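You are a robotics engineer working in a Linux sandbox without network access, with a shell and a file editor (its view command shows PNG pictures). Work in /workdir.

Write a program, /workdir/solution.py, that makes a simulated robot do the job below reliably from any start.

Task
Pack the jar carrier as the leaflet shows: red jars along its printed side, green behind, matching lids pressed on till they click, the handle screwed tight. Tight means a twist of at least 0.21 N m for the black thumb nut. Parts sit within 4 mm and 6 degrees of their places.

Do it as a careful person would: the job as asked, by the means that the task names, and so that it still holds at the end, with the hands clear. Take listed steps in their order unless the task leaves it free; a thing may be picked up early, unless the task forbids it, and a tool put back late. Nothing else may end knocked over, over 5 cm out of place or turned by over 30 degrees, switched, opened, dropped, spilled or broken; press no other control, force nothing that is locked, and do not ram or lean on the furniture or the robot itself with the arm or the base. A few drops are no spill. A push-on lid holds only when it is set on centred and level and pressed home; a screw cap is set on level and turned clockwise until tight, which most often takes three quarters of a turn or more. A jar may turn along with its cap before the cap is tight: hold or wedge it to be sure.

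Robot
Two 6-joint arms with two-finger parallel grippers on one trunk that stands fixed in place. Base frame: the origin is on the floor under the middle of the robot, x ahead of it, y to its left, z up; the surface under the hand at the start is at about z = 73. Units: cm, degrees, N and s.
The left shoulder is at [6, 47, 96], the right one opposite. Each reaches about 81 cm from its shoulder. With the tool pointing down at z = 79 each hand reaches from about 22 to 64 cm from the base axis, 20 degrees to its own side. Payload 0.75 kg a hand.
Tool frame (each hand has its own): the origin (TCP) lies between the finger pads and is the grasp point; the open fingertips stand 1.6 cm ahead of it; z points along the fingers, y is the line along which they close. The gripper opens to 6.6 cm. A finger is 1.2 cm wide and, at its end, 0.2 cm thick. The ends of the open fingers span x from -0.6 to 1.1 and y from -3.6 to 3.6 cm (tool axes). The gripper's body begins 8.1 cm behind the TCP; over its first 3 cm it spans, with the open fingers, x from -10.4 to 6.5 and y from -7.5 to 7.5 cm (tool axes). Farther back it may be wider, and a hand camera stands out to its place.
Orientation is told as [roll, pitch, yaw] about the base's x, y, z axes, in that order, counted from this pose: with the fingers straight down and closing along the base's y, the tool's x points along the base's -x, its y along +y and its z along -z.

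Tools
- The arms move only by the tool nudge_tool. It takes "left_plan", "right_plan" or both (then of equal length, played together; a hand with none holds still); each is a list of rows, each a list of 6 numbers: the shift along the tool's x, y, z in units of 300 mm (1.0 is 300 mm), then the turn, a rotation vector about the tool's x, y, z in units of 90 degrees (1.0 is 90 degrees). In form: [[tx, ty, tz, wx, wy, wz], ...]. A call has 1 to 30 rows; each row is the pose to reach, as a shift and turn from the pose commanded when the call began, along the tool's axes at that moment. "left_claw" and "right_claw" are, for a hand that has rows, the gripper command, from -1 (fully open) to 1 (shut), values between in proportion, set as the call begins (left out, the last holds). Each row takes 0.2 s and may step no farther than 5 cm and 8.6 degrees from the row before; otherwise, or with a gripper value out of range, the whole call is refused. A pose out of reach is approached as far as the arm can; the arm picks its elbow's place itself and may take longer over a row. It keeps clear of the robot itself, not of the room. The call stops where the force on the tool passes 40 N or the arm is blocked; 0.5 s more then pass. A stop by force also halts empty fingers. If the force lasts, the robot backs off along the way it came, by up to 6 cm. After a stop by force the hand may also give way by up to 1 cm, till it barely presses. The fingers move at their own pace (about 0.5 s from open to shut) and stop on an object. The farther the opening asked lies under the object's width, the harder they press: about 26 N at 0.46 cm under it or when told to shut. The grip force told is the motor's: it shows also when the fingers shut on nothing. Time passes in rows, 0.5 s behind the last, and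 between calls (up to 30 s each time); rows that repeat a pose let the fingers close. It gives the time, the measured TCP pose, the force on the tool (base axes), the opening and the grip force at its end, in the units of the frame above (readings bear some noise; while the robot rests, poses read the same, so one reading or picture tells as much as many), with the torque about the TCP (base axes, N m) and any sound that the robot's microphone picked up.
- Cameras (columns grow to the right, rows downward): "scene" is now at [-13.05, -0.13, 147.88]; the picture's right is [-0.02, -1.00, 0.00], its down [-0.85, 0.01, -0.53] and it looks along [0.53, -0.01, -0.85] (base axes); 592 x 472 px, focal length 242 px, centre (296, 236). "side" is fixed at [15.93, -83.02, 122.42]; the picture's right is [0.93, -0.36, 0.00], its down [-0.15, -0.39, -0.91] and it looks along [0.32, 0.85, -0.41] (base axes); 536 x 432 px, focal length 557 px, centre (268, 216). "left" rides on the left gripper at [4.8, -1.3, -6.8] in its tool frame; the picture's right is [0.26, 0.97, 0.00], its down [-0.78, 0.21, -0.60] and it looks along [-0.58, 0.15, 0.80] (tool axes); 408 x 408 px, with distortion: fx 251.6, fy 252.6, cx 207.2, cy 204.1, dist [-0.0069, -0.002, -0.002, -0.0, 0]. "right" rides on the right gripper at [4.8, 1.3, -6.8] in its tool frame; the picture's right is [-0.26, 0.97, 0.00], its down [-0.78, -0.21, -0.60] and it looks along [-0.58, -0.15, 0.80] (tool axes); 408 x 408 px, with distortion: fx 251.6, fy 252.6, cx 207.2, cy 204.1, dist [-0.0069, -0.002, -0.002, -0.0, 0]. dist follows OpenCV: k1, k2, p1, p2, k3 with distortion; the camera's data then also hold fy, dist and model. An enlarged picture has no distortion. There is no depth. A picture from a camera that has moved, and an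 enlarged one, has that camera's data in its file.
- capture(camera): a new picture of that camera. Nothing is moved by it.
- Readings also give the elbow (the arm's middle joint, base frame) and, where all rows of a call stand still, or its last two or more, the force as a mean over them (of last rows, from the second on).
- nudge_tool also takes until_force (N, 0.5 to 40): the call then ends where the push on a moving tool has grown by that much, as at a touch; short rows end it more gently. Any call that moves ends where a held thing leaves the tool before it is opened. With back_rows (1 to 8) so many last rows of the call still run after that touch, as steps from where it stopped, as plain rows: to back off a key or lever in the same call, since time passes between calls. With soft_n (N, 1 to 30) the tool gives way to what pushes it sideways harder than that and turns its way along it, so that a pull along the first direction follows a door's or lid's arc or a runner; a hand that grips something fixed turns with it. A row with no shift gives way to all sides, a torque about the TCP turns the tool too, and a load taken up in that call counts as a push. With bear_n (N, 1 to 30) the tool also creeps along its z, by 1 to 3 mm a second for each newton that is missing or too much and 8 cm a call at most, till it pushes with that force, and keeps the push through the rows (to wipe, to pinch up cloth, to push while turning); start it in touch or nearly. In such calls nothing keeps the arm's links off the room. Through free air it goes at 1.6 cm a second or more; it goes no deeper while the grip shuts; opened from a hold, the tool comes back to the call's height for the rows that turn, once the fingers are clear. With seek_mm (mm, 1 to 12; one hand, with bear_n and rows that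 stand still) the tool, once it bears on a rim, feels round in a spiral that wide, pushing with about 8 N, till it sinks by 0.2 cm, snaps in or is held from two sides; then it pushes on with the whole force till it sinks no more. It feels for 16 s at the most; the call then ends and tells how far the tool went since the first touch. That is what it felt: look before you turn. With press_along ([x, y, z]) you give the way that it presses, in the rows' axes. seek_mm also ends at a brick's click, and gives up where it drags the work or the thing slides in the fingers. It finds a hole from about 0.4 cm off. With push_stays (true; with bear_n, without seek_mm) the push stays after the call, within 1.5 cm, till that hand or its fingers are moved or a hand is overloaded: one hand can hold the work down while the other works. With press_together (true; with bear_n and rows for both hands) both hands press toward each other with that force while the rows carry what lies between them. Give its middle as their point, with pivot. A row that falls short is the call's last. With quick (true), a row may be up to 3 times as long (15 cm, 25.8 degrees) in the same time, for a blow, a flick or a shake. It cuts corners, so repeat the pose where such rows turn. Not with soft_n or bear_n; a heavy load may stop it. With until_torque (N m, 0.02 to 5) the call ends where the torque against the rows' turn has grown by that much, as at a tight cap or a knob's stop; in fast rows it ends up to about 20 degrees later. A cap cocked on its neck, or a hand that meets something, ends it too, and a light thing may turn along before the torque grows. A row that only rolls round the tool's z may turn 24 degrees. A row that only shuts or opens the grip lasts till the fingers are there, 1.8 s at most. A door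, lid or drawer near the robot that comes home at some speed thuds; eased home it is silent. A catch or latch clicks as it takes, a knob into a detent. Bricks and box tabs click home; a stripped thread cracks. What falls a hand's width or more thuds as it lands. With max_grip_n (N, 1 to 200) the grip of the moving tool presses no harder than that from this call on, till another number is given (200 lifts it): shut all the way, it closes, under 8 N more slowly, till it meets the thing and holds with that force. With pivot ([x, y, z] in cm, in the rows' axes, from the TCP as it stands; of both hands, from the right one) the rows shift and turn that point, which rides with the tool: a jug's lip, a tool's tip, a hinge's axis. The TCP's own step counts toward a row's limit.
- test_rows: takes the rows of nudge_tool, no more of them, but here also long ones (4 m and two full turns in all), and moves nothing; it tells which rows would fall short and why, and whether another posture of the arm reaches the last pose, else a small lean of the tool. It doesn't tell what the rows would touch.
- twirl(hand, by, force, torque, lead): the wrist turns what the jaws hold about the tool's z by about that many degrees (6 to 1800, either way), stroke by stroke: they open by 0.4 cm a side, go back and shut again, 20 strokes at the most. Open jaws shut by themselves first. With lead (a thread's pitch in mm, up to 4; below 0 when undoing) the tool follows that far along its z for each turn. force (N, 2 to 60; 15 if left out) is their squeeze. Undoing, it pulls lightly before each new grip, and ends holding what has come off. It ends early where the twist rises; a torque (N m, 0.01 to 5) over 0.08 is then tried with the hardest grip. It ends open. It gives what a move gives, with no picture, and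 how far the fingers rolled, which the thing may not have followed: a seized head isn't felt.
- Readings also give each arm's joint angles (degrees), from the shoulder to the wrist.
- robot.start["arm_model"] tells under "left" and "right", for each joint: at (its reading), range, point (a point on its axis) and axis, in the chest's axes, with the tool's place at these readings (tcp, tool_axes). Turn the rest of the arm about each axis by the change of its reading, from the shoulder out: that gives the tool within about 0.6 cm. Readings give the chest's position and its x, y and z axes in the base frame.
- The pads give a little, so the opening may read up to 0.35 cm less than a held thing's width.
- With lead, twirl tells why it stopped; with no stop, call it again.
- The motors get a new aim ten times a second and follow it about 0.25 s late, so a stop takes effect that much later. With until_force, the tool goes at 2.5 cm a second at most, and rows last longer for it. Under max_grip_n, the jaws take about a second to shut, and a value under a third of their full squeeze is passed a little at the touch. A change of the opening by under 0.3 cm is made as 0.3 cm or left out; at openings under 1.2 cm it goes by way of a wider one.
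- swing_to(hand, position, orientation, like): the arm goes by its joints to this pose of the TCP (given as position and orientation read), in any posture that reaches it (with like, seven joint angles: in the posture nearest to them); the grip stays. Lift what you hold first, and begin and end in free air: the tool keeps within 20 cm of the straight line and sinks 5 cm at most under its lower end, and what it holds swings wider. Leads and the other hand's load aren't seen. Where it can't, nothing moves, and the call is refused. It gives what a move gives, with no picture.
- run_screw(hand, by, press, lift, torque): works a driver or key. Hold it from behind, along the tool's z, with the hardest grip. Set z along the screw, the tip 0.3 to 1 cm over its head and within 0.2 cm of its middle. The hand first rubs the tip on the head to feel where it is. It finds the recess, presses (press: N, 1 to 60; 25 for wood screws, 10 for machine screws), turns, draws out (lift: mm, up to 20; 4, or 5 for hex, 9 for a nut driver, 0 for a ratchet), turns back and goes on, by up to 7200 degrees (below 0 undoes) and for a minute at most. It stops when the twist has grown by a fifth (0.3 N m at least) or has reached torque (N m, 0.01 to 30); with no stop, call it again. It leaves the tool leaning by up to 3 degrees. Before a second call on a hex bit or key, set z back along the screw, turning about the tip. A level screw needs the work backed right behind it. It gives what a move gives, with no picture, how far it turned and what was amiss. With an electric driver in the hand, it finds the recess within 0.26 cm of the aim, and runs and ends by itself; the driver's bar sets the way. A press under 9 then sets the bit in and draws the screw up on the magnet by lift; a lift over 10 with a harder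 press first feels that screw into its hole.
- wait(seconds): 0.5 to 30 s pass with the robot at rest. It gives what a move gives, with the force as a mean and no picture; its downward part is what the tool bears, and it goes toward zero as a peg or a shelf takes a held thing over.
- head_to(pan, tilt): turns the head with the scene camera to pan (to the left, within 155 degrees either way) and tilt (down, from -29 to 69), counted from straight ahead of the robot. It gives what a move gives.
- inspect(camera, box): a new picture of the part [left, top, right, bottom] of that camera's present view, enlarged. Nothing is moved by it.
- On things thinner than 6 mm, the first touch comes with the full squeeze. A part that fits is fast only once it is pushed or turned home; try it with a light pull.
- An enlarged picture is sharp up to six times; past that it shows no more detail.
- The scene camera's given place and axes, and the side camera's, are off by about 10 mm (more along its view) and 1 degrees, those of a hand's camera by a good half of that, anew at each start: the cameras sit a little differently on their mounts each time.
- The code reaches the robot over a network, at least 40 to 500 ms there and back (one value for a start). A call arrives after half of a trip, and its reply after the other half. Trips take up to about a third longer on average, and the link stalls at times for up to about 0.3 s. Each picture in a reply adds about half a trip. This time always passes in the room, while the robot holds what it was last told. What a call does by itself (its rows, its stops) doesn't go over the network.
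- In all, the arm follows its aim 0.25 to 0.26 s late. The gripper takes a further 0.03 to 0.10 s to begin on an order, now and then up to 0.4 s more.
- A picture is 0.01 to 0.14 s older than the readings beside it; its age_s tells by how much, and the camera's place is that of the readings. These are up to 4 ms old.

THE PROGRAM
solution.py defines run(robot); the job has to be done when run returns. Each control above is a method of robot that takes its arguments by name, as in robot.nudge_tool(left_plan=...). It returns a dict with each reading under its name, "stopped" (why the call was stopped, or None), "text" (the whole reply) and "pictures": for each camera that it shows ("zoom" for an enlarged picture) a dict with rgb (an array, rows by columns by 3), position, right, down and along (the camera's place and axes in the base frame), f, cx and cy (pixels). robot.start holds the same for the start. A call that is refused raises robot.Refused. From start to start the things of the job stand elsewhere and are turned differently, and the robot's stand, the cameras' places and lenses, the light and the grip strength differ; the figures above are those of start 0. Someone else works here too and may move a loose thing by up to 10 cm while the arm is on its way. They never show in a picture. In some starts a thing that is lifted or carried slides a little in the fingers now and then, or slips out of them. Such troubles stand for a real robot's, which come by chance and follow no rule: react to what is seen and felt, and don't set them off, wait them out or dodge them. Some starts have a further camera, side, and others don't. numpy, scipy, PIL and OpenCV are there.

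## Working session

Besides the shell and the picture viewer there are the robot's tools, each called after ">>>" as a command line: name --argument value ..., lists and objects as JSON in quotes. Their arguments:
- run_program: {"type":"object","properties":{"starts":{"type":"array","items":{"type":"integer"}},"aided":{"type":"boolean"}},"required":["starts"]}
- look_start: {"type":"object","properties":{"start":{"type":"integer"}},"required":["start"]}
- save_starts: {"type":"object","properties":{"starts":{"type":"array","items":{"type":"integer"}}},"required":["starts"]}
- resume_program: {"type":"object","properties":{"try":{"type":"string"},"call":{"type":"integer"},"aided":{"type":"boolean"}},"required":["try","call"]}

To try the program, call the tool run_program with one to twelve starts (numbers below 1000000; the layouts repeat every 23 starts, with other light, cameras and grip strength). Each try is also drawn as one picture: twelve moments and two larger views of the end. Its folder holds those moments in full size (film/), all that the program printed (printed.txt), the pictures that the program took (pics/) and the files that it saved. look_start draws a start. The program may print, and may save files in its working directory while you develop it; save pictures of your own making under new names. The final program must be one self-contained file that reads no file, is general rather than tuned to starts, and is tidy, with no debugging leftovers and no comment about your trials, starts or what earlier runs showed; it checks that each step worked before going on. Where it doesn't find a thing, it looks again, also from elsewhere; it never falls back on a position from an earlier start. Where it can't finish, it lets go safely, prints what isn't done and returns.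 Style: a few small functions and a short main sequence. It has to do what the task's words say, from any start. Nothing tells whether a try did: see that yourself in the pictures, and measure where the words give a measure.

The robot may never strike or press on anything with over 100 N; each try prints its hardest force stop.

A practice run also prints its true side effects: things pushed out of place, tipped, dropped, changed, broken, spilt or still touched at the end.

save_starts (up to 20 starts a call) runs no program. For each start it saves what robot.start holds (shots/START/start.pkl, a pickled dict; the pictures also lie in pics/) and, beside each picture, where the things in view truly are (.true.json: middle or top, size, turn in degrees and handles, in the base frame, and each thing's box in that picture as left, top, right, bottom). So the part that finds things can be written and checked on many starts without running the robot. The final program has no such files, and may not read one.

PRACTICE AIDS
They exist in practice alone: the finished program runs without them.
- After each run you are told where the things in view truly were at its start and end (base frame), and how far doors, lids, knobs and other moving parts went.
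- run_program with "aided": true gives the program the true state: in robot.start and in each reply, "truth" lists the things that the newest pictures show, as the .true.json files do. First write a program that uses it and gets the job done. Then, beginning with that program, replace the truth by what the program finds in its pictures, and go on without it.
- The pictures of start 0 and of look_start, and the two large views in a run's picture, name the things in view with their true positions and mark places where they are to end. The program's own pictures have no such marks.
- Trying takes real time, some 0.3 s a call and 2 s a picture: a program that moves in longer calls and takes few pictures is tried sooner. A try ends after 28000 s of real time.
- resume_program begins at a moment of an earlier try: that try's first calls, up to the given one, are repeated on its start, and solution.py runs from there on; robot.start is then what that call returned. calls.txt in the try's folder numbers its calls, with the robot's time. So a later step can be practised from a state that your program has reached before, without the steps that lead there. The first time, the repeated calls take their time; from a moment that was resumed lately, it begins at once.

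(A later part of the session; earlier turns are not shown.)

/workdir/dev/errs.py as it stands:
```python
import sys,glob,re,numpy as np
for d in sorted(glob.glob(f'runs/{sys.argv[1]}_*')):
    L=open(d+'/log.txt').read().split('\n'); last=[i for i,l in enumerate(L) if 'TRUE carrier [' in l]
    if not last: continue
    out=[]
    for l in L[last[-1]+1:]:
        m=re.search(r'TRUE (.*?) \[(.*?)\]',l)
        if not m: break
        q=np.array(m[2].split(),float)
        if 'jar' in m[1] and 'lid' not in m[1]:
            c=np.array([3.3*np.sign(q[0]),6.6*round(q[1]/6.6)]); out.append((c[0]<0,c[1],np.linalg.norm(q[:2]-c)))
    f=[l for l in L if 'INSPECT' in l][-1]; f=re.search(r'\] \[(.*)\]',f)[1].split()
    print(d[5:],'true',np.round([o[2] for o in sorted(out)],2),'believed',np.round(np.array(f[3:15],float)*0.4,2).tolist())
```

```bash
cd /workdir; cp -r src /tmp/src_025; python3 dev/errs.py 025 | cut -c1-170; for n in 24 38 36 28; do echo == $n; grep "PRINT\|STRAIGHT\|DRAG\|INSPECT\|SURVEY" runs/025_start$n/log.txt | cut -c1-130 | grep -v "inf  inf  inf  inf  inf  inf  inf  inf  inf  inf  inf" | tail -n +2; done; grep -h "TRUE short" runs/025_start24/log.txt | cut -c1-90
```

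```text
025_start23 true [0.18 0.17 0.1  0.22 0.25 0.23] believed [0.15, 0.1, 0.06, 0.19, 0.16, 0.21, 0.13, 0.07, 0.01, 0.2, 0.15, 0.21]
025_start24 true [0.08 0.22 0.03 0.2  0.21 0.08] believed [0.17, 0.14, 0.13, 0.18, 0.08, 0.04, 0.18, 0.13, 0.1, 0.16, 0.1, 0.07]
025_start26 true [0.2  0.14 0.24 0.2  0.01 0.04] believed [0.18, 0.07, 0.08, 0.08, 0.06, 0.1, 0.18, 0.06, 0.1, 0.11, 0.06, 0.06]
025_start27 true [0.14 0.01 0.04 0.06 0.11 0.13] believed [0.1, 0.04, 0.14, 0.06, 0.13, 0.06, 0.11, 0.01, 0.11, 0.05, 0.12, 0.06]
025_start28 true [0.2  0.23 0.04 0.12 0.09 0.11] believed [0.12, 0.13, 0.06, 0.15, 0.07, 0.12, 0.13, 0.15, 0.06, 0.14, 0.1, 0.1]
025_start33 true [0.17 0.21 0.07 0.16 0.07 0.16] believed [0.07, 0.1, 0.09, 0.09, 0.08, 0.05, 0.07, 0.1, 0.08, 0.1, 0.07, 0.06]
025_start35 true [0.13 0.16 0.06 0.29 0.12 0.11] believed [0.02, 0.14, 0.04, 0.21, 0.08, 0.12, 0.03, 0.12, 0.04, 0.22, 0.11, 0.15]
025_start36 true [0.34 0.19 0.24 0.21 0.1  0.08] believed [0.16, 0.16, 0.21, 0.08, 0.14, 0.03, 0.16, 0.15, 0.21, 0.1, 0.14, 0.08]
025_start37 true [0.2  0.21 0.15 0.15 0.12 0.16] believed [0.09, 0.1, 0.1, 0.08, 0.16, 0.16, 0.1, 0.1, 0.1, 0.07, 0.15, 0.15]
025_start38 true [0.22 0.24 0.17 0.26 0.19 0.13] believed [0.15, 0.21, 0.13, 0.15, 0.05, 0.12, 0.15, 0.22, 0.14, 0.15, 0.08, 0.07]
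025_start39 true [0.29 0.03 0.12 0.22 0.12 0.16] believed [0.19, 0.09, 0.14, 0.13, 0.17, 0.1, 0.18, 0.05, 0.09, 0.15, 0.13, 0.09]
025_start40 true [0.04 0.1  0.2  0.07 0.12 0.12] believed [0.05, 0.15, 0.19, 0.14, 0.09, 0.08, 0.08, 0.13, 0.17, 0.16, 0.08, 0.05]
== 24
 118  238.3 PRINT Trying again: the long divider did not go home
 216  428.8 PRINT Looking again: the short divider is not where it was
 220  433.8 SURVEY lacking []
 293  584.9 PRINT Looking again: the green jar is not where it was
 297  591.2 SURVEY lacking []
 407  810.8 INSPECT [] [0.84 0.16 0.25 0.39 0.55 0.32 0.13 0.52 0.2   inf  inf  inf  inf  inf  inf  inf  inf  inf]
 604 1181.3 INSPECT [] [0.8  0.19 0.89 0.35 0.35 0.21 0.42 0.23 0.17 0.36 0.32 0.16 0.42 0.23 0.21  inf  inf  inf]
 641 1243.8 INSPECT [] [0.92 0.16 0.88 0.34 0.29 0.22 0.44 0.2  0.14 0.36 0.25 0.17 0.43 0.22 0.22 0.37  inf  inf]
 815 1653.2 INSPECT [] [0.87 0.16 0.83 0.42 0.36 0.33 0.45 0.2  0.11 0.44 0.32 0.26 0.4  0.24 0.18 0.2  0.11 0.09]
 815 1653.2 PRINT The carrier is packed.
 815 1653.2 PRINT calls 815 sim 1653.2 real 3423
== 38
  11   25.6 SURVEY lacking ['handle']
  14   32.6 SURVEY lacking ['handle']
  17   39.9 SURVEY lacking ['handle']
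  20   47.6 SURVEY lacking ['handle']
 298  612.2 INSPECT [] [0.23 0.21 0.4  0.25 0.59 0.48 0.34 0.34 0.17  inf  inf  inf  inf  inf  inf  inf  inf  inf]
 565 1102.9 INSPECT [] [0.26 0.14 0.35 0.41 0.53 0.35 0.38 0.16 0.24 0.43 0.55 0.4  0.42 0.21 0.26  inf  inf  inf]
 565 1102.9 PRINT Looking again: no loose handle is to be seen
 568 1102.9 SURVEY lacking ['handle']
 570 1110.5 SURVEY lacking ['handle']
 573 1117.2 SURVEY lacking ['handle']
 576 1124.7 SURVEY lacking ['handle']
 579 1132.2 SURVEY lacking ['handle']
 579 1132.2 PRINT Looking again: no loose handle is to be seen
 583 1137.5 SURVEY lacking ['handle']
 585 1144.1 SURVEY lacking ['handle']
 588 1150.8 SURVEY lacking ['handle']
 591 1158.3 SURVEY lacking ['handle']
 594 1165.9 SURVEY lacking ['handle']
 594 1165.9 PRINT Looking again: no loose handle is to be seen
 598 1171.5 SURVEY lacking []
 627 1222.0 INSPECT [] [0.25 0.16 0.41 0.39 0.47 0.3  0.35 0.1  0.33 0.38 0.5  0.34 0.36 0.15 0.33 0.32  inf  inf]
 814 1651.2 INSPECT [] [0.26 0.17 0.41 0.38 0.52 0.33 0.38 0.13 0.29 0.37 0.54 0.36 0.37 0.2  0.17 0.26 0.21 0.06]
 814 1651.2 PRINT The carrier is packed.
 814 1651.2 PRINT calls 814 sim 1651.2 real 3414
== 36
 281  497.9 INSPECT [] [0.17 0.37 0.51 0.29 0.26 0.22 0.39 0.35 0.28  inf  inf  inf  inf  inf  inf  inf  inf  inf]
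 302  529.1 DRAG_NEARER green lid
 351  609.8 DRAG_NEARER green lid
 472  806.8 INSPECT [] [0.23 0.27 0.57 0.26 0.3  0.37 0.21 0.36 0.06 0.28 0.27 0.4  0.21 0.34 0.09  inf  inf  inf]
 501  848.2 INSPECT [] [0.23 0.28 0.58 0.25 0.32 0.39 0.2  0.34 0.06 0.27 0.29 0.41 0.21 0.33 0.09 0.33  inf  inf]
 617 1085.6 PRINT Looking again: the nut can't be put down as it is held
 623 1095.2 SURVEY lacking []
 723 1307.7 INSPECT [] [0.3  0.16 0.6  0.41 0.4  0.53 0.2  0.34 0.07 0.4  0.37 0.53 0.24 0.35 0.19 0.27 0.12 0.12]
 723 1307.7 PRINT The carrier is packed.
 723 1307.7 PRINT calls 723 sim 1307.7 real 3107
== 28
 369  627.0 INSPECT [] [0.17 0.28 0.13 0.47 0.49 0.52 0.27 0.37 0.44  inf  inf  inf  inf  inf  inf  inf  inf  inf]
 441  731.9 DRAG_NEARER green lid
 568  935.1 INSPECT [] [0.14 0.17 0.07 0.33 0.37 0.1  0.3  0.15 0.33 0.36 0.38 0.12 0.31 0.18 0.34  inf  inf  inf]
 593  971.4 INSPECT [] [0.15 0.17 0.07 0.36 0.38 0.12 0.3  0.16 0.34 0.39 0.39 0.13 0.26 0.19 0.34 0.26  inf  inf]
 729 1213.7 PRINT Looking again: the carrier has shifted
 734 1225.3 SURVEY lacking []
 800 1362.7 INSPECT [] [0.13 0.11 0.12 0.3  0.32 0.16 0.38 0.18 0.3  0.32 0.37 0.16 0.34 0.24 0.24 0.31 0.1  0.07]
 800 1362.7 PRINT The carrier is packed.
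 800 1362.7 PRINT calls 800 sim 1362.7 real 3129
 247  487.2    TRUE short divider [0.04 3.41 2.6 ] yaw -90.0 tilt 2 [73.8, 77.4]
 247  487.2    TRUE short divider [-0.02 -3.21  2.6 ] yaw -90.0 tilt 2 [73.8, 77.4]
 405  805.1    TRUE short divider [0.04 3.41 2.6 ] yaw -90.0 tilt 1 [73.8, 77.4]
 405  805.1    TRUE short divider [ 0.08 -3.21  2.6 ] yaw -90.0 tilt 1 [73.8, 77.4]
 602 1174.9    TRUE short divider [0.03 3.31 2.6 ] yaw -90.0 tilt 1 [73.8, 77.4]
 602 1174.9    TRUE short divider [-0.04 -3.41  2.6 ] yaw 265.0 tilt 1 [73.8, 77.4]
 812 1647.0    TRUE short divider [0.02 3.21 2.6 ] yaw -90.0 tilt 0 [73.8, 77.4]
 812 1647.0    TRUE short divider [ 0.06 -3.41  2.6 ] yaw 265.0 tilt 0 [73.8, 77.4]
```

```bash
cd /workdir && wc -l src/*.py && ls runs | tail -15 && cat dev/build.sh
```

```text
   128 src/a_geometry.py
   185 src/b_shapes.py
   309 src/c_vision.py
   417 src/d_world.py
   356 src/e_planning.py
   159 src/f_arm.py
   617 src/g_job.py
  2171 total
022_start13
023_start13
024_start13
025_start23
025_start24
025_start26
025_start27
025_start28
025_start33
025_start35
025_start36
025_start37
025_start38
025_start39
025_start40
#!/bin/bash
# build.sh [final] | build.sh [RESUME-path step [stop [extra file]]]
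cd /workdir
if [ "$1" = final ]; then cat src/[a-y]_*.py > solution.py; else
 { cat src/[a-y]_*.py; if [ -n "$1" ] && [ "$1" != - ]; then echo "RESUME=('/workdir/runs/$1/state$2.pkl',$2)"; else echo "RESUME=None"; fi; echo "STOP=${3:-99}"; cat dev/z_debug.py; [ -n "$4" ] && cat $4; } > solution.py; fi
python3 -m py_compile solution.py && wc -l solution.py
```

```bash
cd /workdir && cat src/g_job.py
```

```text
# ---------------------------------------------------------------- the job

HALVES, WHOLE = ((30, 76, -4, 44), (30, 76, -44, 4)), (30, 76, -44, 44)
LOOKOUTS = [(hand, pinch(x, y * side, TABLE + 22, -30 * side, 25)) for x, y in ((56, 22), (50, 6)) for hand, side in SIDE.items()]
ENTRIES = {"long divider": POST_TOP - FLOOR, "short divider": WALL_TOP - FLOOR, "jar": WALL_TOP - FLOOR,
           "lid": 1.2, "handle": STUD_TOP - POST_TOP, "nut": STUD_TOP - HANDLE_TOP}
THREAD, PITCH, NUT_GRASP = 0.8, 0.125, 2.2
TIGHT, WRIST_FRICTION = 0.21, 0.09
ON_STUD = spread((0.04, 0.04, 0.08), (0.3, 0.3, 0))


def aim_for(step):
    """The share of the allowed error that is aimed for. A jar is centred once more by its lid."""
    return 0.55 if step.kind == "lid" else 0.8


class Packer:
    def __init__(self, robot):
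        self.robot, self.world = robot, World(robot.start)
        self.planner = Planner(self.world)
        self.arms = {name: Arm(robot, hand) for name, hand in self.world.hands.items()}
        self.homes, self.dropped = {}, []

    # ---- looking

    def scene_view(self, area):
        corners = box_corners(area[:2], area[2:], (TABLE, TABLE + 9))
        pixels = self.overview.project(corners).clip(0, self.overview.free.shape[::-1])
        box = [int(value) for value in (*pixels.min(0), *pixels.max(0))]
        view = View(self.robot.inspect(camera="scene", box=box)["pictures"]["zoom"], self.world.scene)
        self.world.mask_robot(view)
        return view

    def hand_view(self, arm):
        view = arm.hand.view(self.robot.capture(camera=arm.name)["pictures"][arm.name])
        self.world.mask_robot(view)
        return view

    def table_views(self):
        return [self.scene_view(area) for area in HALVES], self.scene_view(WHOLE)

    def first_look(self):
        self.robot.head_to(pan=0, tilt=48)
        for arm in self.arms.values():
            arm.swing_to_park()
        picture = self.robot.capture(camera="scene")["pictures"]["scene"]
        self.world.scene.put(camera_pose(picture), SCENE_DOUBT)
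        self.overview = View(picture, self.world.scene)
        halves, whole = self.table_views()
        self.world.level_camera(halves)
        self.world.find_leaflet(whole)
        self.world.survey(halves, whole)
        for arm in self.arms.values():
            view = arm.hand.view(self.robot.capture(camera=arm.name)["pictures"][arm.name])
            arm.hand.calibrate_mount([view, View(self.robot.start["pictures"][arm.name], arm.hand.camera)])
            self.world.mask_robot(view)
            self.world.track([view], [])
        self.world.map_ground(whole)
        self.world.find_front(whole)
        self.search()

    def search(self):
        """Looks with the hands' cameras for whatever the head's does not show."""
        for hand, pose in LOOKOUTS:
            if self.world.lacking():
                self.travel(self.arms[hand], pose)
                view = self.hand_view(self.arms[hand])
                self.world.track([view], [])
                self.world.survey([view], view)

    def look(self, arm, things, scene=False):
        """Fits the belief to the hand's picture, and to one from the head if asked. Gives the supports."""
        for thing in things:
            thing.loosen()
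        support = {}
        if scene:
            x, y = arm.pose[:2, 3]
            support = self.world.track([self.scene_view((x - 14, x + 14, y - 17, y + 17))], things)
        doubtful = [thing for thing in things if support.get(thing, 0) < 0.8 and (thing.shape.round or not thing.holder)]
        for thing, value in self.world.track([self.hand_view(arm)], doubtful).items():
            support[thing] = max(value, support.get(thing, 0))
        return support

    def find_things(self, step):
        """Checks where everything is, and searches for what is gone, from the head and then from the hands."""
        world = self.world
        halves, whole = self.table_views()
        world.review(halves)
        world.survey(halves, whole)
        for thing in (thing for thing in self.dropped if thing.lost):
            world.retrieve(halves, thing, [self.homes[thing], self.seat_of(step)])
        self.dropped = [thing for thing in self.dropped if thing.lost]
        world.map_ground(whole)
        self.search()

    # ---- moving an arm about

    def travel(self, arm, pose, opening=None):
        self.park(self.arms[OTHER[arm.name]])
        self.go(arm, pose, opening)

    def go(self, arm, pose, opening=None):
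        width = max(arm.hand.width, opening or 0)
        arm.move(*self.planner.route(arm.name, arm.pose, pose, width, arm.load, 2.5 if arm.load else 4.0), opening=opening)

    def park(self, arm):
        if not arm.parked:
            self.go(arm, tool_at(*PARKS[arm.name]))
            arm.parked = True
        if arm.adrift:
            arm.swing_to_park()

    def hover(self, arm, target, things, tolerance, lever=3.0, scene=False):
        """Brings the tool onto the pose that `target` gives, as exactly as the pictures tell."""
        for _ in range(4):
            arm.lower(target())
            self.look(arm, things, scene)
            if arm.miss(target(), lever) < tolerance:
                break
            if arm.miss(target(), lever) > 1.6:
                raise Trouble(f"the {things[0]} has shifted")

    # ---- taking and letting go

    def approach(self, arm, thing, plan):
        """Brings the open fingers round a thing."""
        grasp = inv(thing.pose) @ plan.source @ plan.grasp.tool
        clear = (WALL_TOP if thing.kind == "carrier" else thing.shape.height) - grasp[2, 3] + TIP
        before = thing.pose

        def target(height):
            return within_reach(arm.name, shift(0, 0, height) @ thing.pose @ grasp)

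        towering = max((jar.top - thing.top for jar in self.world.known("jar") if norm((jar.pose - before)[:2, 3]) < 9), default=0)
        self.travel(arm, target(clear + 2.0 + max(0, towering)), min(6.6, plan.grasp.width + 1.4))
        rack = [thing.parent] if getattr(thing.parent, "kind", "") == "rack" else []
        support = [value for other, value in self.look(arm, rack + [thing], scene=True).items() if thing in other.chain()]
        if max(support, default=0) < 0.55 or norm((thing.pose - before)[:3, 3]) > 1.2:
            raise Trouble(f"the {thing} is not where it was")
        self.hover(arm, lambda: target(clear + 0.4), [thing], 0.18)
        arm.lower(target(0), free=False)
        if arm.pose[2, 3] - target(0)[2, 3] > 1.0:
            raise Trouble(f"the fingers did not get round the {thing}")
        return grasp

    def pick(self, arm, thing, plan):
        grasp = self.approach(arm, thing, plan)
        x, _, z, _, pitch, _ = untwist(inv(arm.pose) @ thing.pose @ grasp)
        arm.grip(0)
        if not arm.holds(thing.kind):
            raise Trouble(f"the fingers did not close on the {thing}")
        self.homes[thing] = thing.parent, thing.pose
        thing.hold(arm.hand, twist((x, 0, z, 0, pitch, 0)) @ inv(plan.grasp.tool))
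        arm.load = thing

    def withdraw(self, arm, top):
        """Opens the fingers a little and draws them up, to above that height."""
        arm.load = None
        arm.grip(min(6.6, arm.hand.width + 1.0))
        arm.through(shift(0, 0, np.clip(top + TIP + 1.5 - arm.pose[2, 3], 1, 5.5)) @ arm.pose, step=0.8)

    def release(self, arm, parent, level):
        thing = arm.load
        thing.set_down(parent, level)
        self.withdraw(arm, thing.top)
        beside = self.world.known("short divider") if thing.packed and thing.kind in ("jar", "lid") else []
        if self.look(arm, [thing] + beside, scene=True).get(thing, 1) < 0.5:
            if "divider" in thing.kind:
                self.give_up_on(thing)
            raise Trouble(f"the {thing} did not stay where it was put")

    def give_up_on(self, thing):
        thing.lost, thing.holder = True, None
        self.dropped.append(thing)

    # ---- putting things down

    def tool_for(self, arm, goal, height=0.0):
        """The tool's pose that puts the load so high over the goal."""
        return within_reach(arm.name, shift(0, 0, height) @ goal @ inv(arm.load.local))

    def stance(self, arm, goal):
        """The goal, turned the way round in which the load is best put there as it is held now."""
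        cost, pose = self.planner.as_held(arm.load, goal)
        if cost >= NEVER:
            raise Trouble(f"the {arm.load} can't be put down as it is held")
        return pose

    def sink(self, arm, pose, tolerance, forces=(4, 8)):
        """Pushes harder and harder till the tool is about down at the pose. Tells how far above it stays."""
        last = 0
        for force in forces:
            if arm.pose[2, 3] - pose[2, 3] < tolerance:
                break
            arm.press(pose, force, last)
            last = force
        return arm.pose[2, 3] - pose[2, 3]

    def put_on_table(self, arm, goal):
        self.travel(arm, self.tool_for(arm, self.stance(arm, goal), 2.0))
        self.look(arm, [arm.load], scene=True)
        pose = self.tool_for(arm, self.stance(arm, goal))
        arm.lower(pose, free=False)
        if self.sink(arm, pose, 0.05, (3,)) > 0.7:
            raise Trouble(f"the {arm.load} met something on the table")
        self.release(arm, None, TABLE)

    def bring(self, arm, base, place):
        """Holds the load over its place on the base. Gives that place, turned as the load is to go in."""
        thing = arm.load
        for _ in range(3):
            held, goal = thing.local, self.stance(arm, base.pose @ place)
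            turned = inv(base.pose) @ goal
            self.travel(arm, self.tool_for(arm, goal, ENTRIES[thing.kind] + 2.5))
            if self.look(arm, [thing, base], scene=True).get(base, 1) < 0.5:
                raise Trouble(f"the {base} is not where it was")
            if norm(untwist(inv(held) @ thing.local) * (1, 1, 1, 8, 8, 0)) < 0.5:
                break
        return turned

    def tip_in(self, arm, place, rim):
        """Brings a divider past a rim one end after the other, each held off from its side."""
        thing, carrier = arm.load, self.world.carrier
        slant = np.degrees(0.62 / thing.shape.radius)

        def target(along, height, angle):
            return self.tool_for(arm, carrier.pose @ place @ shift(0, along, rim + height) @ turn("x", angle))

        self.hover(arm, lambda: target(0.35, 1.15, slant), [thing, carrier], 0.18, 6.0, scene=True)
        arm.through(target(0.4, 0, slant), target(-0.45, -0.1, slant), target(-0.45, -0.8, 0), step=0.3, free=False)
        self.sink(arm, target(-0.45, -0.8, 0), 0.4)
        self.look(arm, [thing], scene=True)
        if apply(inv(carrier.pose @ place) @ thing.pose, thing.shape.corners[::2])[:, 2].max() > rim - 0.15:
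            raise Trouble(f"the {thing} caught on a rim")

    def seat(self, arm, base, place):
        pose = self.tool_for(arm, base.pose @ place)
        arm.through(pose, step=0.4, free=False)
        if self.sink(arm, pose, 0.05, (3, 6, 10)) > 0.4:
            raise Trouble(f"the {arm.load} did not go home")
        arm.press(arm.pose, 1.5, 1.5)

    def centre(self, arm, place):
        """Shifts the load where it stands till it is at its place, aiming off by what the arm falls short."""
        thing, carrier, aim = arm.load, self.world.carrier, np.zeros(2)
        for _ in range(4):
            self.look(arm, [thing])
            goal = min(stances(thing.kind, carrier.pose @ place), key=lambda pose: norm(pose - thing.pose))
            if arm.miss(self.tool_for(arm, goal), 0 if thing.shape.round else 5) < (0.13 if thing.kind == "lid" else 0.2):
                break
            pose = self.tool_for(arm, shift(*aim) @ goal)
            arm.through(shift(0, 0, 0.3) @ pose, pose, step=0.2, free=False)
            aim = (aim + 0.7 * (goal - thing.pose)[:2, 3]).clip(-0.3, 0.3)
            if thing.kind == "lid":
                jar = self.occupant("jar", shift(0, 0, -LID_SEAT) @ place)
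                jar.put(standing(*thing.pose[:2, 3], 0, jar.pose[2, 3]), jar.play(), carrier)

    def fit_divider(self, arm, base, place):
        for rim in (POST_TOP, WALL_TOP) if arm.load.kind == "long divider" else (WALL_TOP,):
            self.tip_in(arm, place, rim - FLOOR)
        self.seat(arm, base, place)

    def fit_jar(self, arm, base, place):
        self.hover(arm, lambda: self.tool_for(arm, base.pose @ place, ENTRIES["jar"] + 0.5), [arm.load, base], 0.2)
        self.seat(arm, base, place)

    def fit_lid(self, arm, jar, place):
        self.hover(arm, lambda: self.tool_for(arm, jar.pose @ place, ENTRIES["lid"] + 0.5), [arm.load, jar], 0.15)
        pose, last, arm.heard = self.tool_for(arm, jar.pose @ place), 0, ""
        arm.through(shift(0, 0, 0.6) @ pose, step=0.3, free=False)
        for force in (5, 16, 21, 26, 32):
            arm.press(pose, force, last)
            last = force
            if arm.heard:
                break
        arm.press(arm.pose, 1.0, last)
        if not arm.heard:
            raise Trouble(f"the {arm.load} did not click")

    def threaded(self, arm, place):
        """How far the studs stand in the held handle's holes, by what the pictures show."""
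        self.look(arm, [arm.load, self.world.carrier], scene=True)
        holes = apply(inv(self.world.carrier.pose) @ arm.load.pose, [(0, y, 0) for y in (-STUD_Y, STUD_Y)])
        return STUD_TOP - holes[:, 2]

    def fit_handle(self, arm, base, place):
        def target(height):
            return self.tool_for(arm, base.pose @ place, ENTRIES["handle"] + height)

        self.hover(arm, lambda: target(0.6), [arm.load, base], 0.12, STUD_Y, scene=True)
        arm.lower(target(0), free=False)
        for radius in (0, 0.3, 0.55):
            if radius:
                arm.rub(target(0), 5, radius)
            arm.press(target(0), 6, 5 if radius else 0)
            if self.threaded(arm, place).min() > 0.25:
                return self.seat(arm, base, place)
        raise Trouble("the handle did not find the studs")

    def fit_nut(self, arm, base, place):
        """Slides a nut down its stud to where the thread begins."""
        def target(height):
            return self.tool_for(arm, base.pose @ place, height)

        self.hover(arm, lambda: target(ENTRIES["nut"] + 0.6), [arm.load, base], 0.12, scene=True)
        arm.lower(target(ENTRIES["nut"] - 0.3), free=False)
        for radius in (0, 0.35):
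            if radius:
                arm.rub(target(ENTRIES["nut"]), 4, radius)
            arm.through(target(THREAD - 0.1), step=0.25, free=False)
            if self.sink(arm, target(THREAD), 0.15, (4,)) < 0.35:
                return arm.press(arm.pose, 1.5, 1.5)
        raise Trouble("the nut did not find its stud")

    def over_nut(self, arm, nut, step, twisted, height=0.0):
        """The upright tool on the stud's axis, so high over its grip on the nut and so far turned from the arm."""
        tool = standing(*(self.world.carrier.pose @ step.place)[:2, 3], 0, nut.pose[2, 3] + NUT_GRASP + height)
        return tool @ turn("z", heading_of(arm.name, tool @ DOWN)[0] + twisted) @ DOWN

    def tighten(self, nut, step):
        """Turns a nut that sits on its stud, stroke by stroke, till it is tight."""
        carrier = self.world.carrier
        arm = min(self.arms.values(), key=lambda arm: norm(nut.pose[:3, 3] - shoulder(arm.name)))
        self.travel(arm, self.over_nut(arm, nut, step, 0, 2.5), WIDTHS["nut"] + 1.0)
        for _ in range(12):
            arm.roll(-WRIST_TURN - arm.hand.angles[5])
            twisted = heading_of(arm.name, arm.pose)[1]
            nut.put(raised(carrier.pose @ step.place, nut.pose[2, 3]), ON_STUD, carrier)
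            self.hover(arm, lambda: self.over_nut(arm, nut, step, twisted), [carrier], 0.22)
            arm.grip(0)
            if not arm.holds("nut"):
                raise Trouble("the fingers did not close on the nut")
            height, start = (nut.pose - carrier.pose @ step.place)[2, 3], arm.hand.angles[5]
            if height > THREAD - 0.2:
                arm.press(arm.pose, 3)
            nut.twist = arm.screw(23 if height > 0.24 else 7) - WRIST_FRICTION
            nut.base = shift(0, 0, -min(height, PITCH * (arm.hand.angles[5] - start) / 360)) @ nut.base
            if nut.twist > TIGHT:
                break
            arm.grip(WIDTHS["nut"] + 1.0)
        self.withdraw(arm, nut.top)
        arm.roll(-arm.hand.angles[5])
        self.look(arm, [nut, carrier], scene=True)

    def insert(self, arm, step):
        """Fits the load at the step's place, with a fresh start if it catches."""
        thing, base = arm.load, self.seat_of(step)[0]
        fit = getattr(self, "fit_" + thing.kind.split()[-1])
        for attempts_left in (2, 1, 0):
            place = self.bring(arm, base, shift(0, 0, LID_SEAT) if thing.kind == "lid" else step.place)
            try:
                return fit(arm, base, place)
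            except Trouble as trouble:
                if not attempts_left or not arm.holds(thing.kind):
                    raise
                print(f"Trying again: {trouble}")
            if not thing.shape.round:
                self.present(arm)

    def present(self, arm):
        """Shows the side of a long load to the head's camera, to learn how it hangs in the fingers."""
        self.travel(arm, self.tool_for(arm, self.homes[arm.load][1], 8.0))
        arm.load.fade(1.0, arm.load.play())
        self.look(arm, [arm.load], scene=True)

    # ---- making room and reach

    def set_aside(self, thing, plan):
        if plan.cost >= NEVER:
            raise Trouble(f"there is no room for the {thing}")
        self.pick(self.arms[plan.hand], thing, plan)
        self.put_on_table(self.arms[plan.hand], plan.goal)

    def own_hand(self, thing, carrier):
        """The hand that will pack a loose thing when the carrier has that pose."""
        if thing.kind != "nut":
            return next(step.hand for step in STEPS if step.kind == thing.kind)
        others = [nut.pose[1, 3] for nut in self.world.known("nut") if nut is not thing]
        stud = apply(carrier, (0, STUD_Y if thing.pose[1, 3] > max(others, default=0) else -STUD_Y, 0))
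        return "left" if stud[1] > 0 else "right"

    def pass_on(self, thing, hand):
        """Brings a thing within that hand's reach, if it is not and there is a spot for it."""
        if not self.planner.reaches(thing, hand) and (plan := self.planner.via_table(thing, None, hand)).cost < 18:
            self.set_aside(thing, plan)

    def clear_way(self, pose, blockers):
        """Takes these things out of the carrier's way to a pose. The nuts go to their hands first, while there is room."""
        reserved = [(self.world.carrier.shape, way) for way in self.planner.slide([pose])[0]]
        nuts = [nut for nut in self.world.known("nut") if not nut.packed]
        hands = {thing: self.own_hand(thing, pose) for thing in nuts + blockers}
        for thing, hand in hands.items():
            before = thing.pose[:2, 3]
            self.pass_on(thing, hand)
            if thing in blockers or norm(thing.pose[:2, 3] - before) > 2:
                plans = (self.planner.via_table(thing, None, name, reserved) for name in (hand, OTHER[hand]))
                self.set_aside(thing, next((plan for plan in plans if plan.cost < 30), NO_PLAN))

    def draw_carrier(self, steps, insist=False):
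        """Slides the carrier to where these steps are better reached, after clearing its way."""
        carrier, planner = self.world.carrier, self.planner
        now = NEVER if insist else planner.strain(carrier.pose[None], steps)[0]
        for cost, pose, blockers in itertools.islice(planner.work_poses(steps), 40):
            if cost > now - 2:
                break
            with supposing(carrier, carrier.pose, blockers):
                movable = planner.direct(carrier, pose).cost < NEVER
            with supposing(carrier, pose, blockers):
                ready = movable and self.next_move(steps[0])[0].cost < 16
            if ready:
                self.clear_way(pose, blockers)
                return self.pull(pose)

    def pull(self, pose):
        carrier = self.world.carrier
        plan = self.planner.direct(carrier, pose)
        arm = self.arms[plan.hand]
        self.approach(arm, carrier, plan)
        arm.grip(0)
        grasp = inv(carrier.pose) @ arm.pose
        arm.move(sweep(arm.name, arm.pose, pose @ grasp, 0.5), free=False)
        moved = arm.pose @ inv(grasp)
        carrier.put(standing(*moved[:2, 3], yaw_of(moved)), on_table(0.5, 2))
        self.withdraw(arm, arm.pose[2, 3] + 1)
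        if self.look(arm, [carrier], scene=True).get(carrier, 0) < 0.5:
            raise Trouble("the carrier did not follow")

    def drag_nearer(self, lid):
        plan = self.planner.drag_plan(lid)
        if plan.cost >= NEVER:
            raise Trouble(f"the {lid} is out of reach")
        arm = self.arms[plan.hand]
        self.approach(arm, lid, plan)
        arm.press(plan.source @ plan.grasp.tool, 5)
        arm.draw(plan.goal @ plan.grasp.tool, 5)
        lid.put(plan.goal, on_table(0.8, 0))
        arm.through(shift(0, 0, 3) @ arm.pose)
        if self.look(arm, [lid], scene=True).get(lid, 0) < 0.6:
            raise Trouble(f"the {lid} did not follow")

    # ---- the steps

    def occupant(self, kind, place):
        """The thing of a kind that is at a place in the carrier, if one is."""
        goal = self.world.carrier.pose @ place
        return next((thing for thing in self.world.known(kind) if norm((thing.pose - goal)[:3, 3]) < 2.2), None)

    def seat_of(self, step):
        """What a step's thing rests on, and its pose there."""
        jar = step.kind == "lid" and self.occupant("jar", shift(0, 0, -LID_SEAT) @ step.place)
        return (jar, jar.pose @ shift(0, 0, LID_SEAT)) if jar else (self.world.carrier, self.world.carrier.pose @ step.place)

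    def loose(self, step):
        placed = [self.occupant(other.kind, other.place) for other in STEPS if other.kind == step.kind]
        things = [t for t in self.world.known(step.kind) if t.colour == step.colour and not (t.packed and t in placed)]
        return [thing for thing in things if self.planner.in_carrier(thing.pose)] or things

    def fault(self, step):
        """How far the step's thing is from its place, as a share of what is allowed."""
        thing = self.world.known("carrier") and self.occupant(step.kind, step.place)
        if not thing or not thing.packed or step.kind == "nut" and thing.twist < TIGHT:
            return np.inf
        offset = inv(self.world.carrier.pose @ step.place) @ thing.pose
        yaw = 0 if thing.shape.round else (yaw_of(offset) + 90) % 180 - 90
        return max(norm(offset[:3, 3]) / 0.4, np.hypot(tilt_of(offset), yaw) / 6)

    def next_move(self, step):
        return self.planner.onward(self.loose(step), self.world.carrier.pose @ step.place, step.hand)

    def fetch(self, steps):
        """Picks up a thing for the first step, by way of the table if no one grasp serves both ends."""
        for _ in range(5):
            plan, thing, via_table = self.next_move(steps[0])
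            if thing is None:
                raise Trouble(f"no loose {steps[0]} is to be seen")
            if plan.cost > 14 and thing.kind == "lid" and self.planner.grip_cost(thing, thing.pose) > 5:
                self.drag_nearer(thing)
            elif plan.cost > 30:
                self.draw_carrier(steps, insist=True)
            elif via_table:
                self.set_aside(thing, plan)
            else:
                self.pick(self.arms[plan.hand], thing, plan)
                return self.arms[plan.hand]
        raise Trouble(f"the {thing} can't be brought to its place")

    def place(self, steps):
        """Brings a thing to the first step's place."""
        step = steps[0]
        arm = self.fetch(steps)
        arm.load.packed = False
        self.insert(arm, step)
        arm.load.packed = True
        self.settle(arm, step)

    def adjust(self, thing, step, detour=None):
        """Shifts a thing that sits at its place to the middle of it."""
        plan = self.planner.direct(thing, thing.pose)
        if plan.cost >= NEVER:
            raise Trouble(f"the {thing} sits badly and is out of reach")
        self.pick(self.arms[plan.hand], thing, plan)
        if detour is not None:
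            self.centre(self.arms[plan.hand], detour @ step.place)
        self.settle(self.arms[plan.hand], step)

    def straighten(self, divider, step):
        """Pushes a skewed short divider straight with the front jar that it leans toward."""
        x, y = (inv(self.world.carrier.pose) @ divider.pose)[:2, 1]
        side = -np.sign(x * y)
        cell = np.array([-CELL_X, step.place[1, 3] + side * CELL_X])
        pushers = [other for other in STEPS if norm(other.place[:2, 3] - cell) < 1 and self.fault(other) < 2]
        if not pushers:
            return self.adjust(divider, step)
        self.adjust(self.occupant(pushers[-1].kind, pushers[-1].place), pushers[-1], shift(0, -0.55 * side))

    def settle(self, arm, step):
        base, pose = self.seat_of(step)
        if step.kind in ("short divider", "jar", "lid"):
            self.centre(arm, step.place)
        self.release(arm, base, arm.load.pose[2, 3] if step.kind == "nut" else pose[2, 3])

    def pack(self, steps):
        """Does what the first step still needs."""
        step = steps[0]
        thing = self.occupant(step.kind, step.place)
        if thing and "divider" in step.kind and self.fault(step) > 1.5 and self.fault(STEPS[3]) > 2:
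            thing.packed = False
        if not thing or not thing.packed:
            self.place(steps)
        elif step.kind == "short divider":
            self.straighten(thing, step)
        elif step.kind != "nut":
            self.adjust(thing, step)
        if step.kind == "nut" and self.occupant("nut", step.place):
            self.tighten(self.occupant("nut", step.place), step)

    def put_back(self, arm):
        """Puts a thing that could not be packed back where it was taken."""
        parent, pose = self.homes[arm.load]
        if parent is None:
            return self.put_on_table(arm, pose)
        place = inv(parent.pose) @ pose
        if parent.kind == "rack":
            place = min((slot for _, slot in RACKED), key=lambda slot: norm(slot - place))
        place = self.bring(arm, parent, place)
        self.hover(arm, lambda: self.tool_for(arm, parent.pose @ place, 1.5), [arm.load, parent], 0.15, 6.0, scene=True)
        self.seat(arm, parent, place)
        self.release(arm, parent, (parent.pose @ place)[2, 3])

    def put_anywhere(self, arm):
        for spot in self.planner.free_spots(arm.load, arm.name, arm.name, []):
            if self.planner.as_held(arm.load, spot)[0] < 20:
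                return self.put_on_table(arm, spot)

    def clear_hands(self):
        """Empties both hands and parks them."""
        for arm in self.arms.values():
            for put in (self.put_back, self.put_anywhere):
                if arm.load and arm.holds(arm.load.kind) and not arm.load.packed:
                    with contextlib.suppress(Trouble):
                        put(arm)
            if arm.load:
                self.give_up_on(arm.load)
            if arm.load or arm.reading("grasp_force") > 3:
                self.withdraw(arm, arm.pose[2, 3])
            self.park(arm)

    def achieve(self, number):
        """Works at a step till the pictures show it done. It asks for less margin with every attempt."""
        step, stopped = STEPS[number], False
        for allowed in np.linspace(aim_for(step), 1.0, 7):
            try:
                if stopped:
                    self.clear_hands()
                    self.find_things(step)
                    if self.fault(step) < allowed:
                        return
                if (number in (0, 1, 3) or stopped) and self.fault(step) > 2.5:
                    self.draw_carrier(STEPS[number:])
                self.pack(STEPS[number:])
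                stopped = self.fault(step) > 2
                if self.fault(step) < allowed:
                    return
            except Trouble as trouble:
                stopped = True
                print(f"Looking again: {trouble}")
        if self.fault(step) > 2:
            raise Trouble(f"the {step} could not be packed")

    def inspect(self, numbers):
        """Looks at the carrier with the hands out of the way. Gives those of the steps that are not done."""
        self.clear_hands()
        x, y = self.world.carrier.pose[:2, 3]
        packed = [thing for thing in self.world.known() if thing.packed]
        for thing in packed:
            thing.loosen()
        self.world.track([self.scene_view((x - 10, x + 16, y - 16, y + 16))], packed)
        return [number for number in numbers if self.fault(STEPS[number]) > aim_for(STEPS[number]) + 0.1]


def run(robot):
    packer = Packer(robot)
    try:
        packer.first_look()
        for stage in STAGES:
            for number in stage:
                packer.achieve(number)
            for number in packer.inspect(sorted({*SHORTS, *stage})):
                packer.achieve(number)
        packer.clear_hands()
    except Trouble as trouble:
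        print(f"Giving up: {trouble}")
        with contextlib.suppress(Trouble):
            packer.clear_hands()
    undone = [str(step) for step in STEPS if packer.fault(step) > 1]
    print("Not done: " + ", ".join(undone) if undone else "The carrier is packed.")
```

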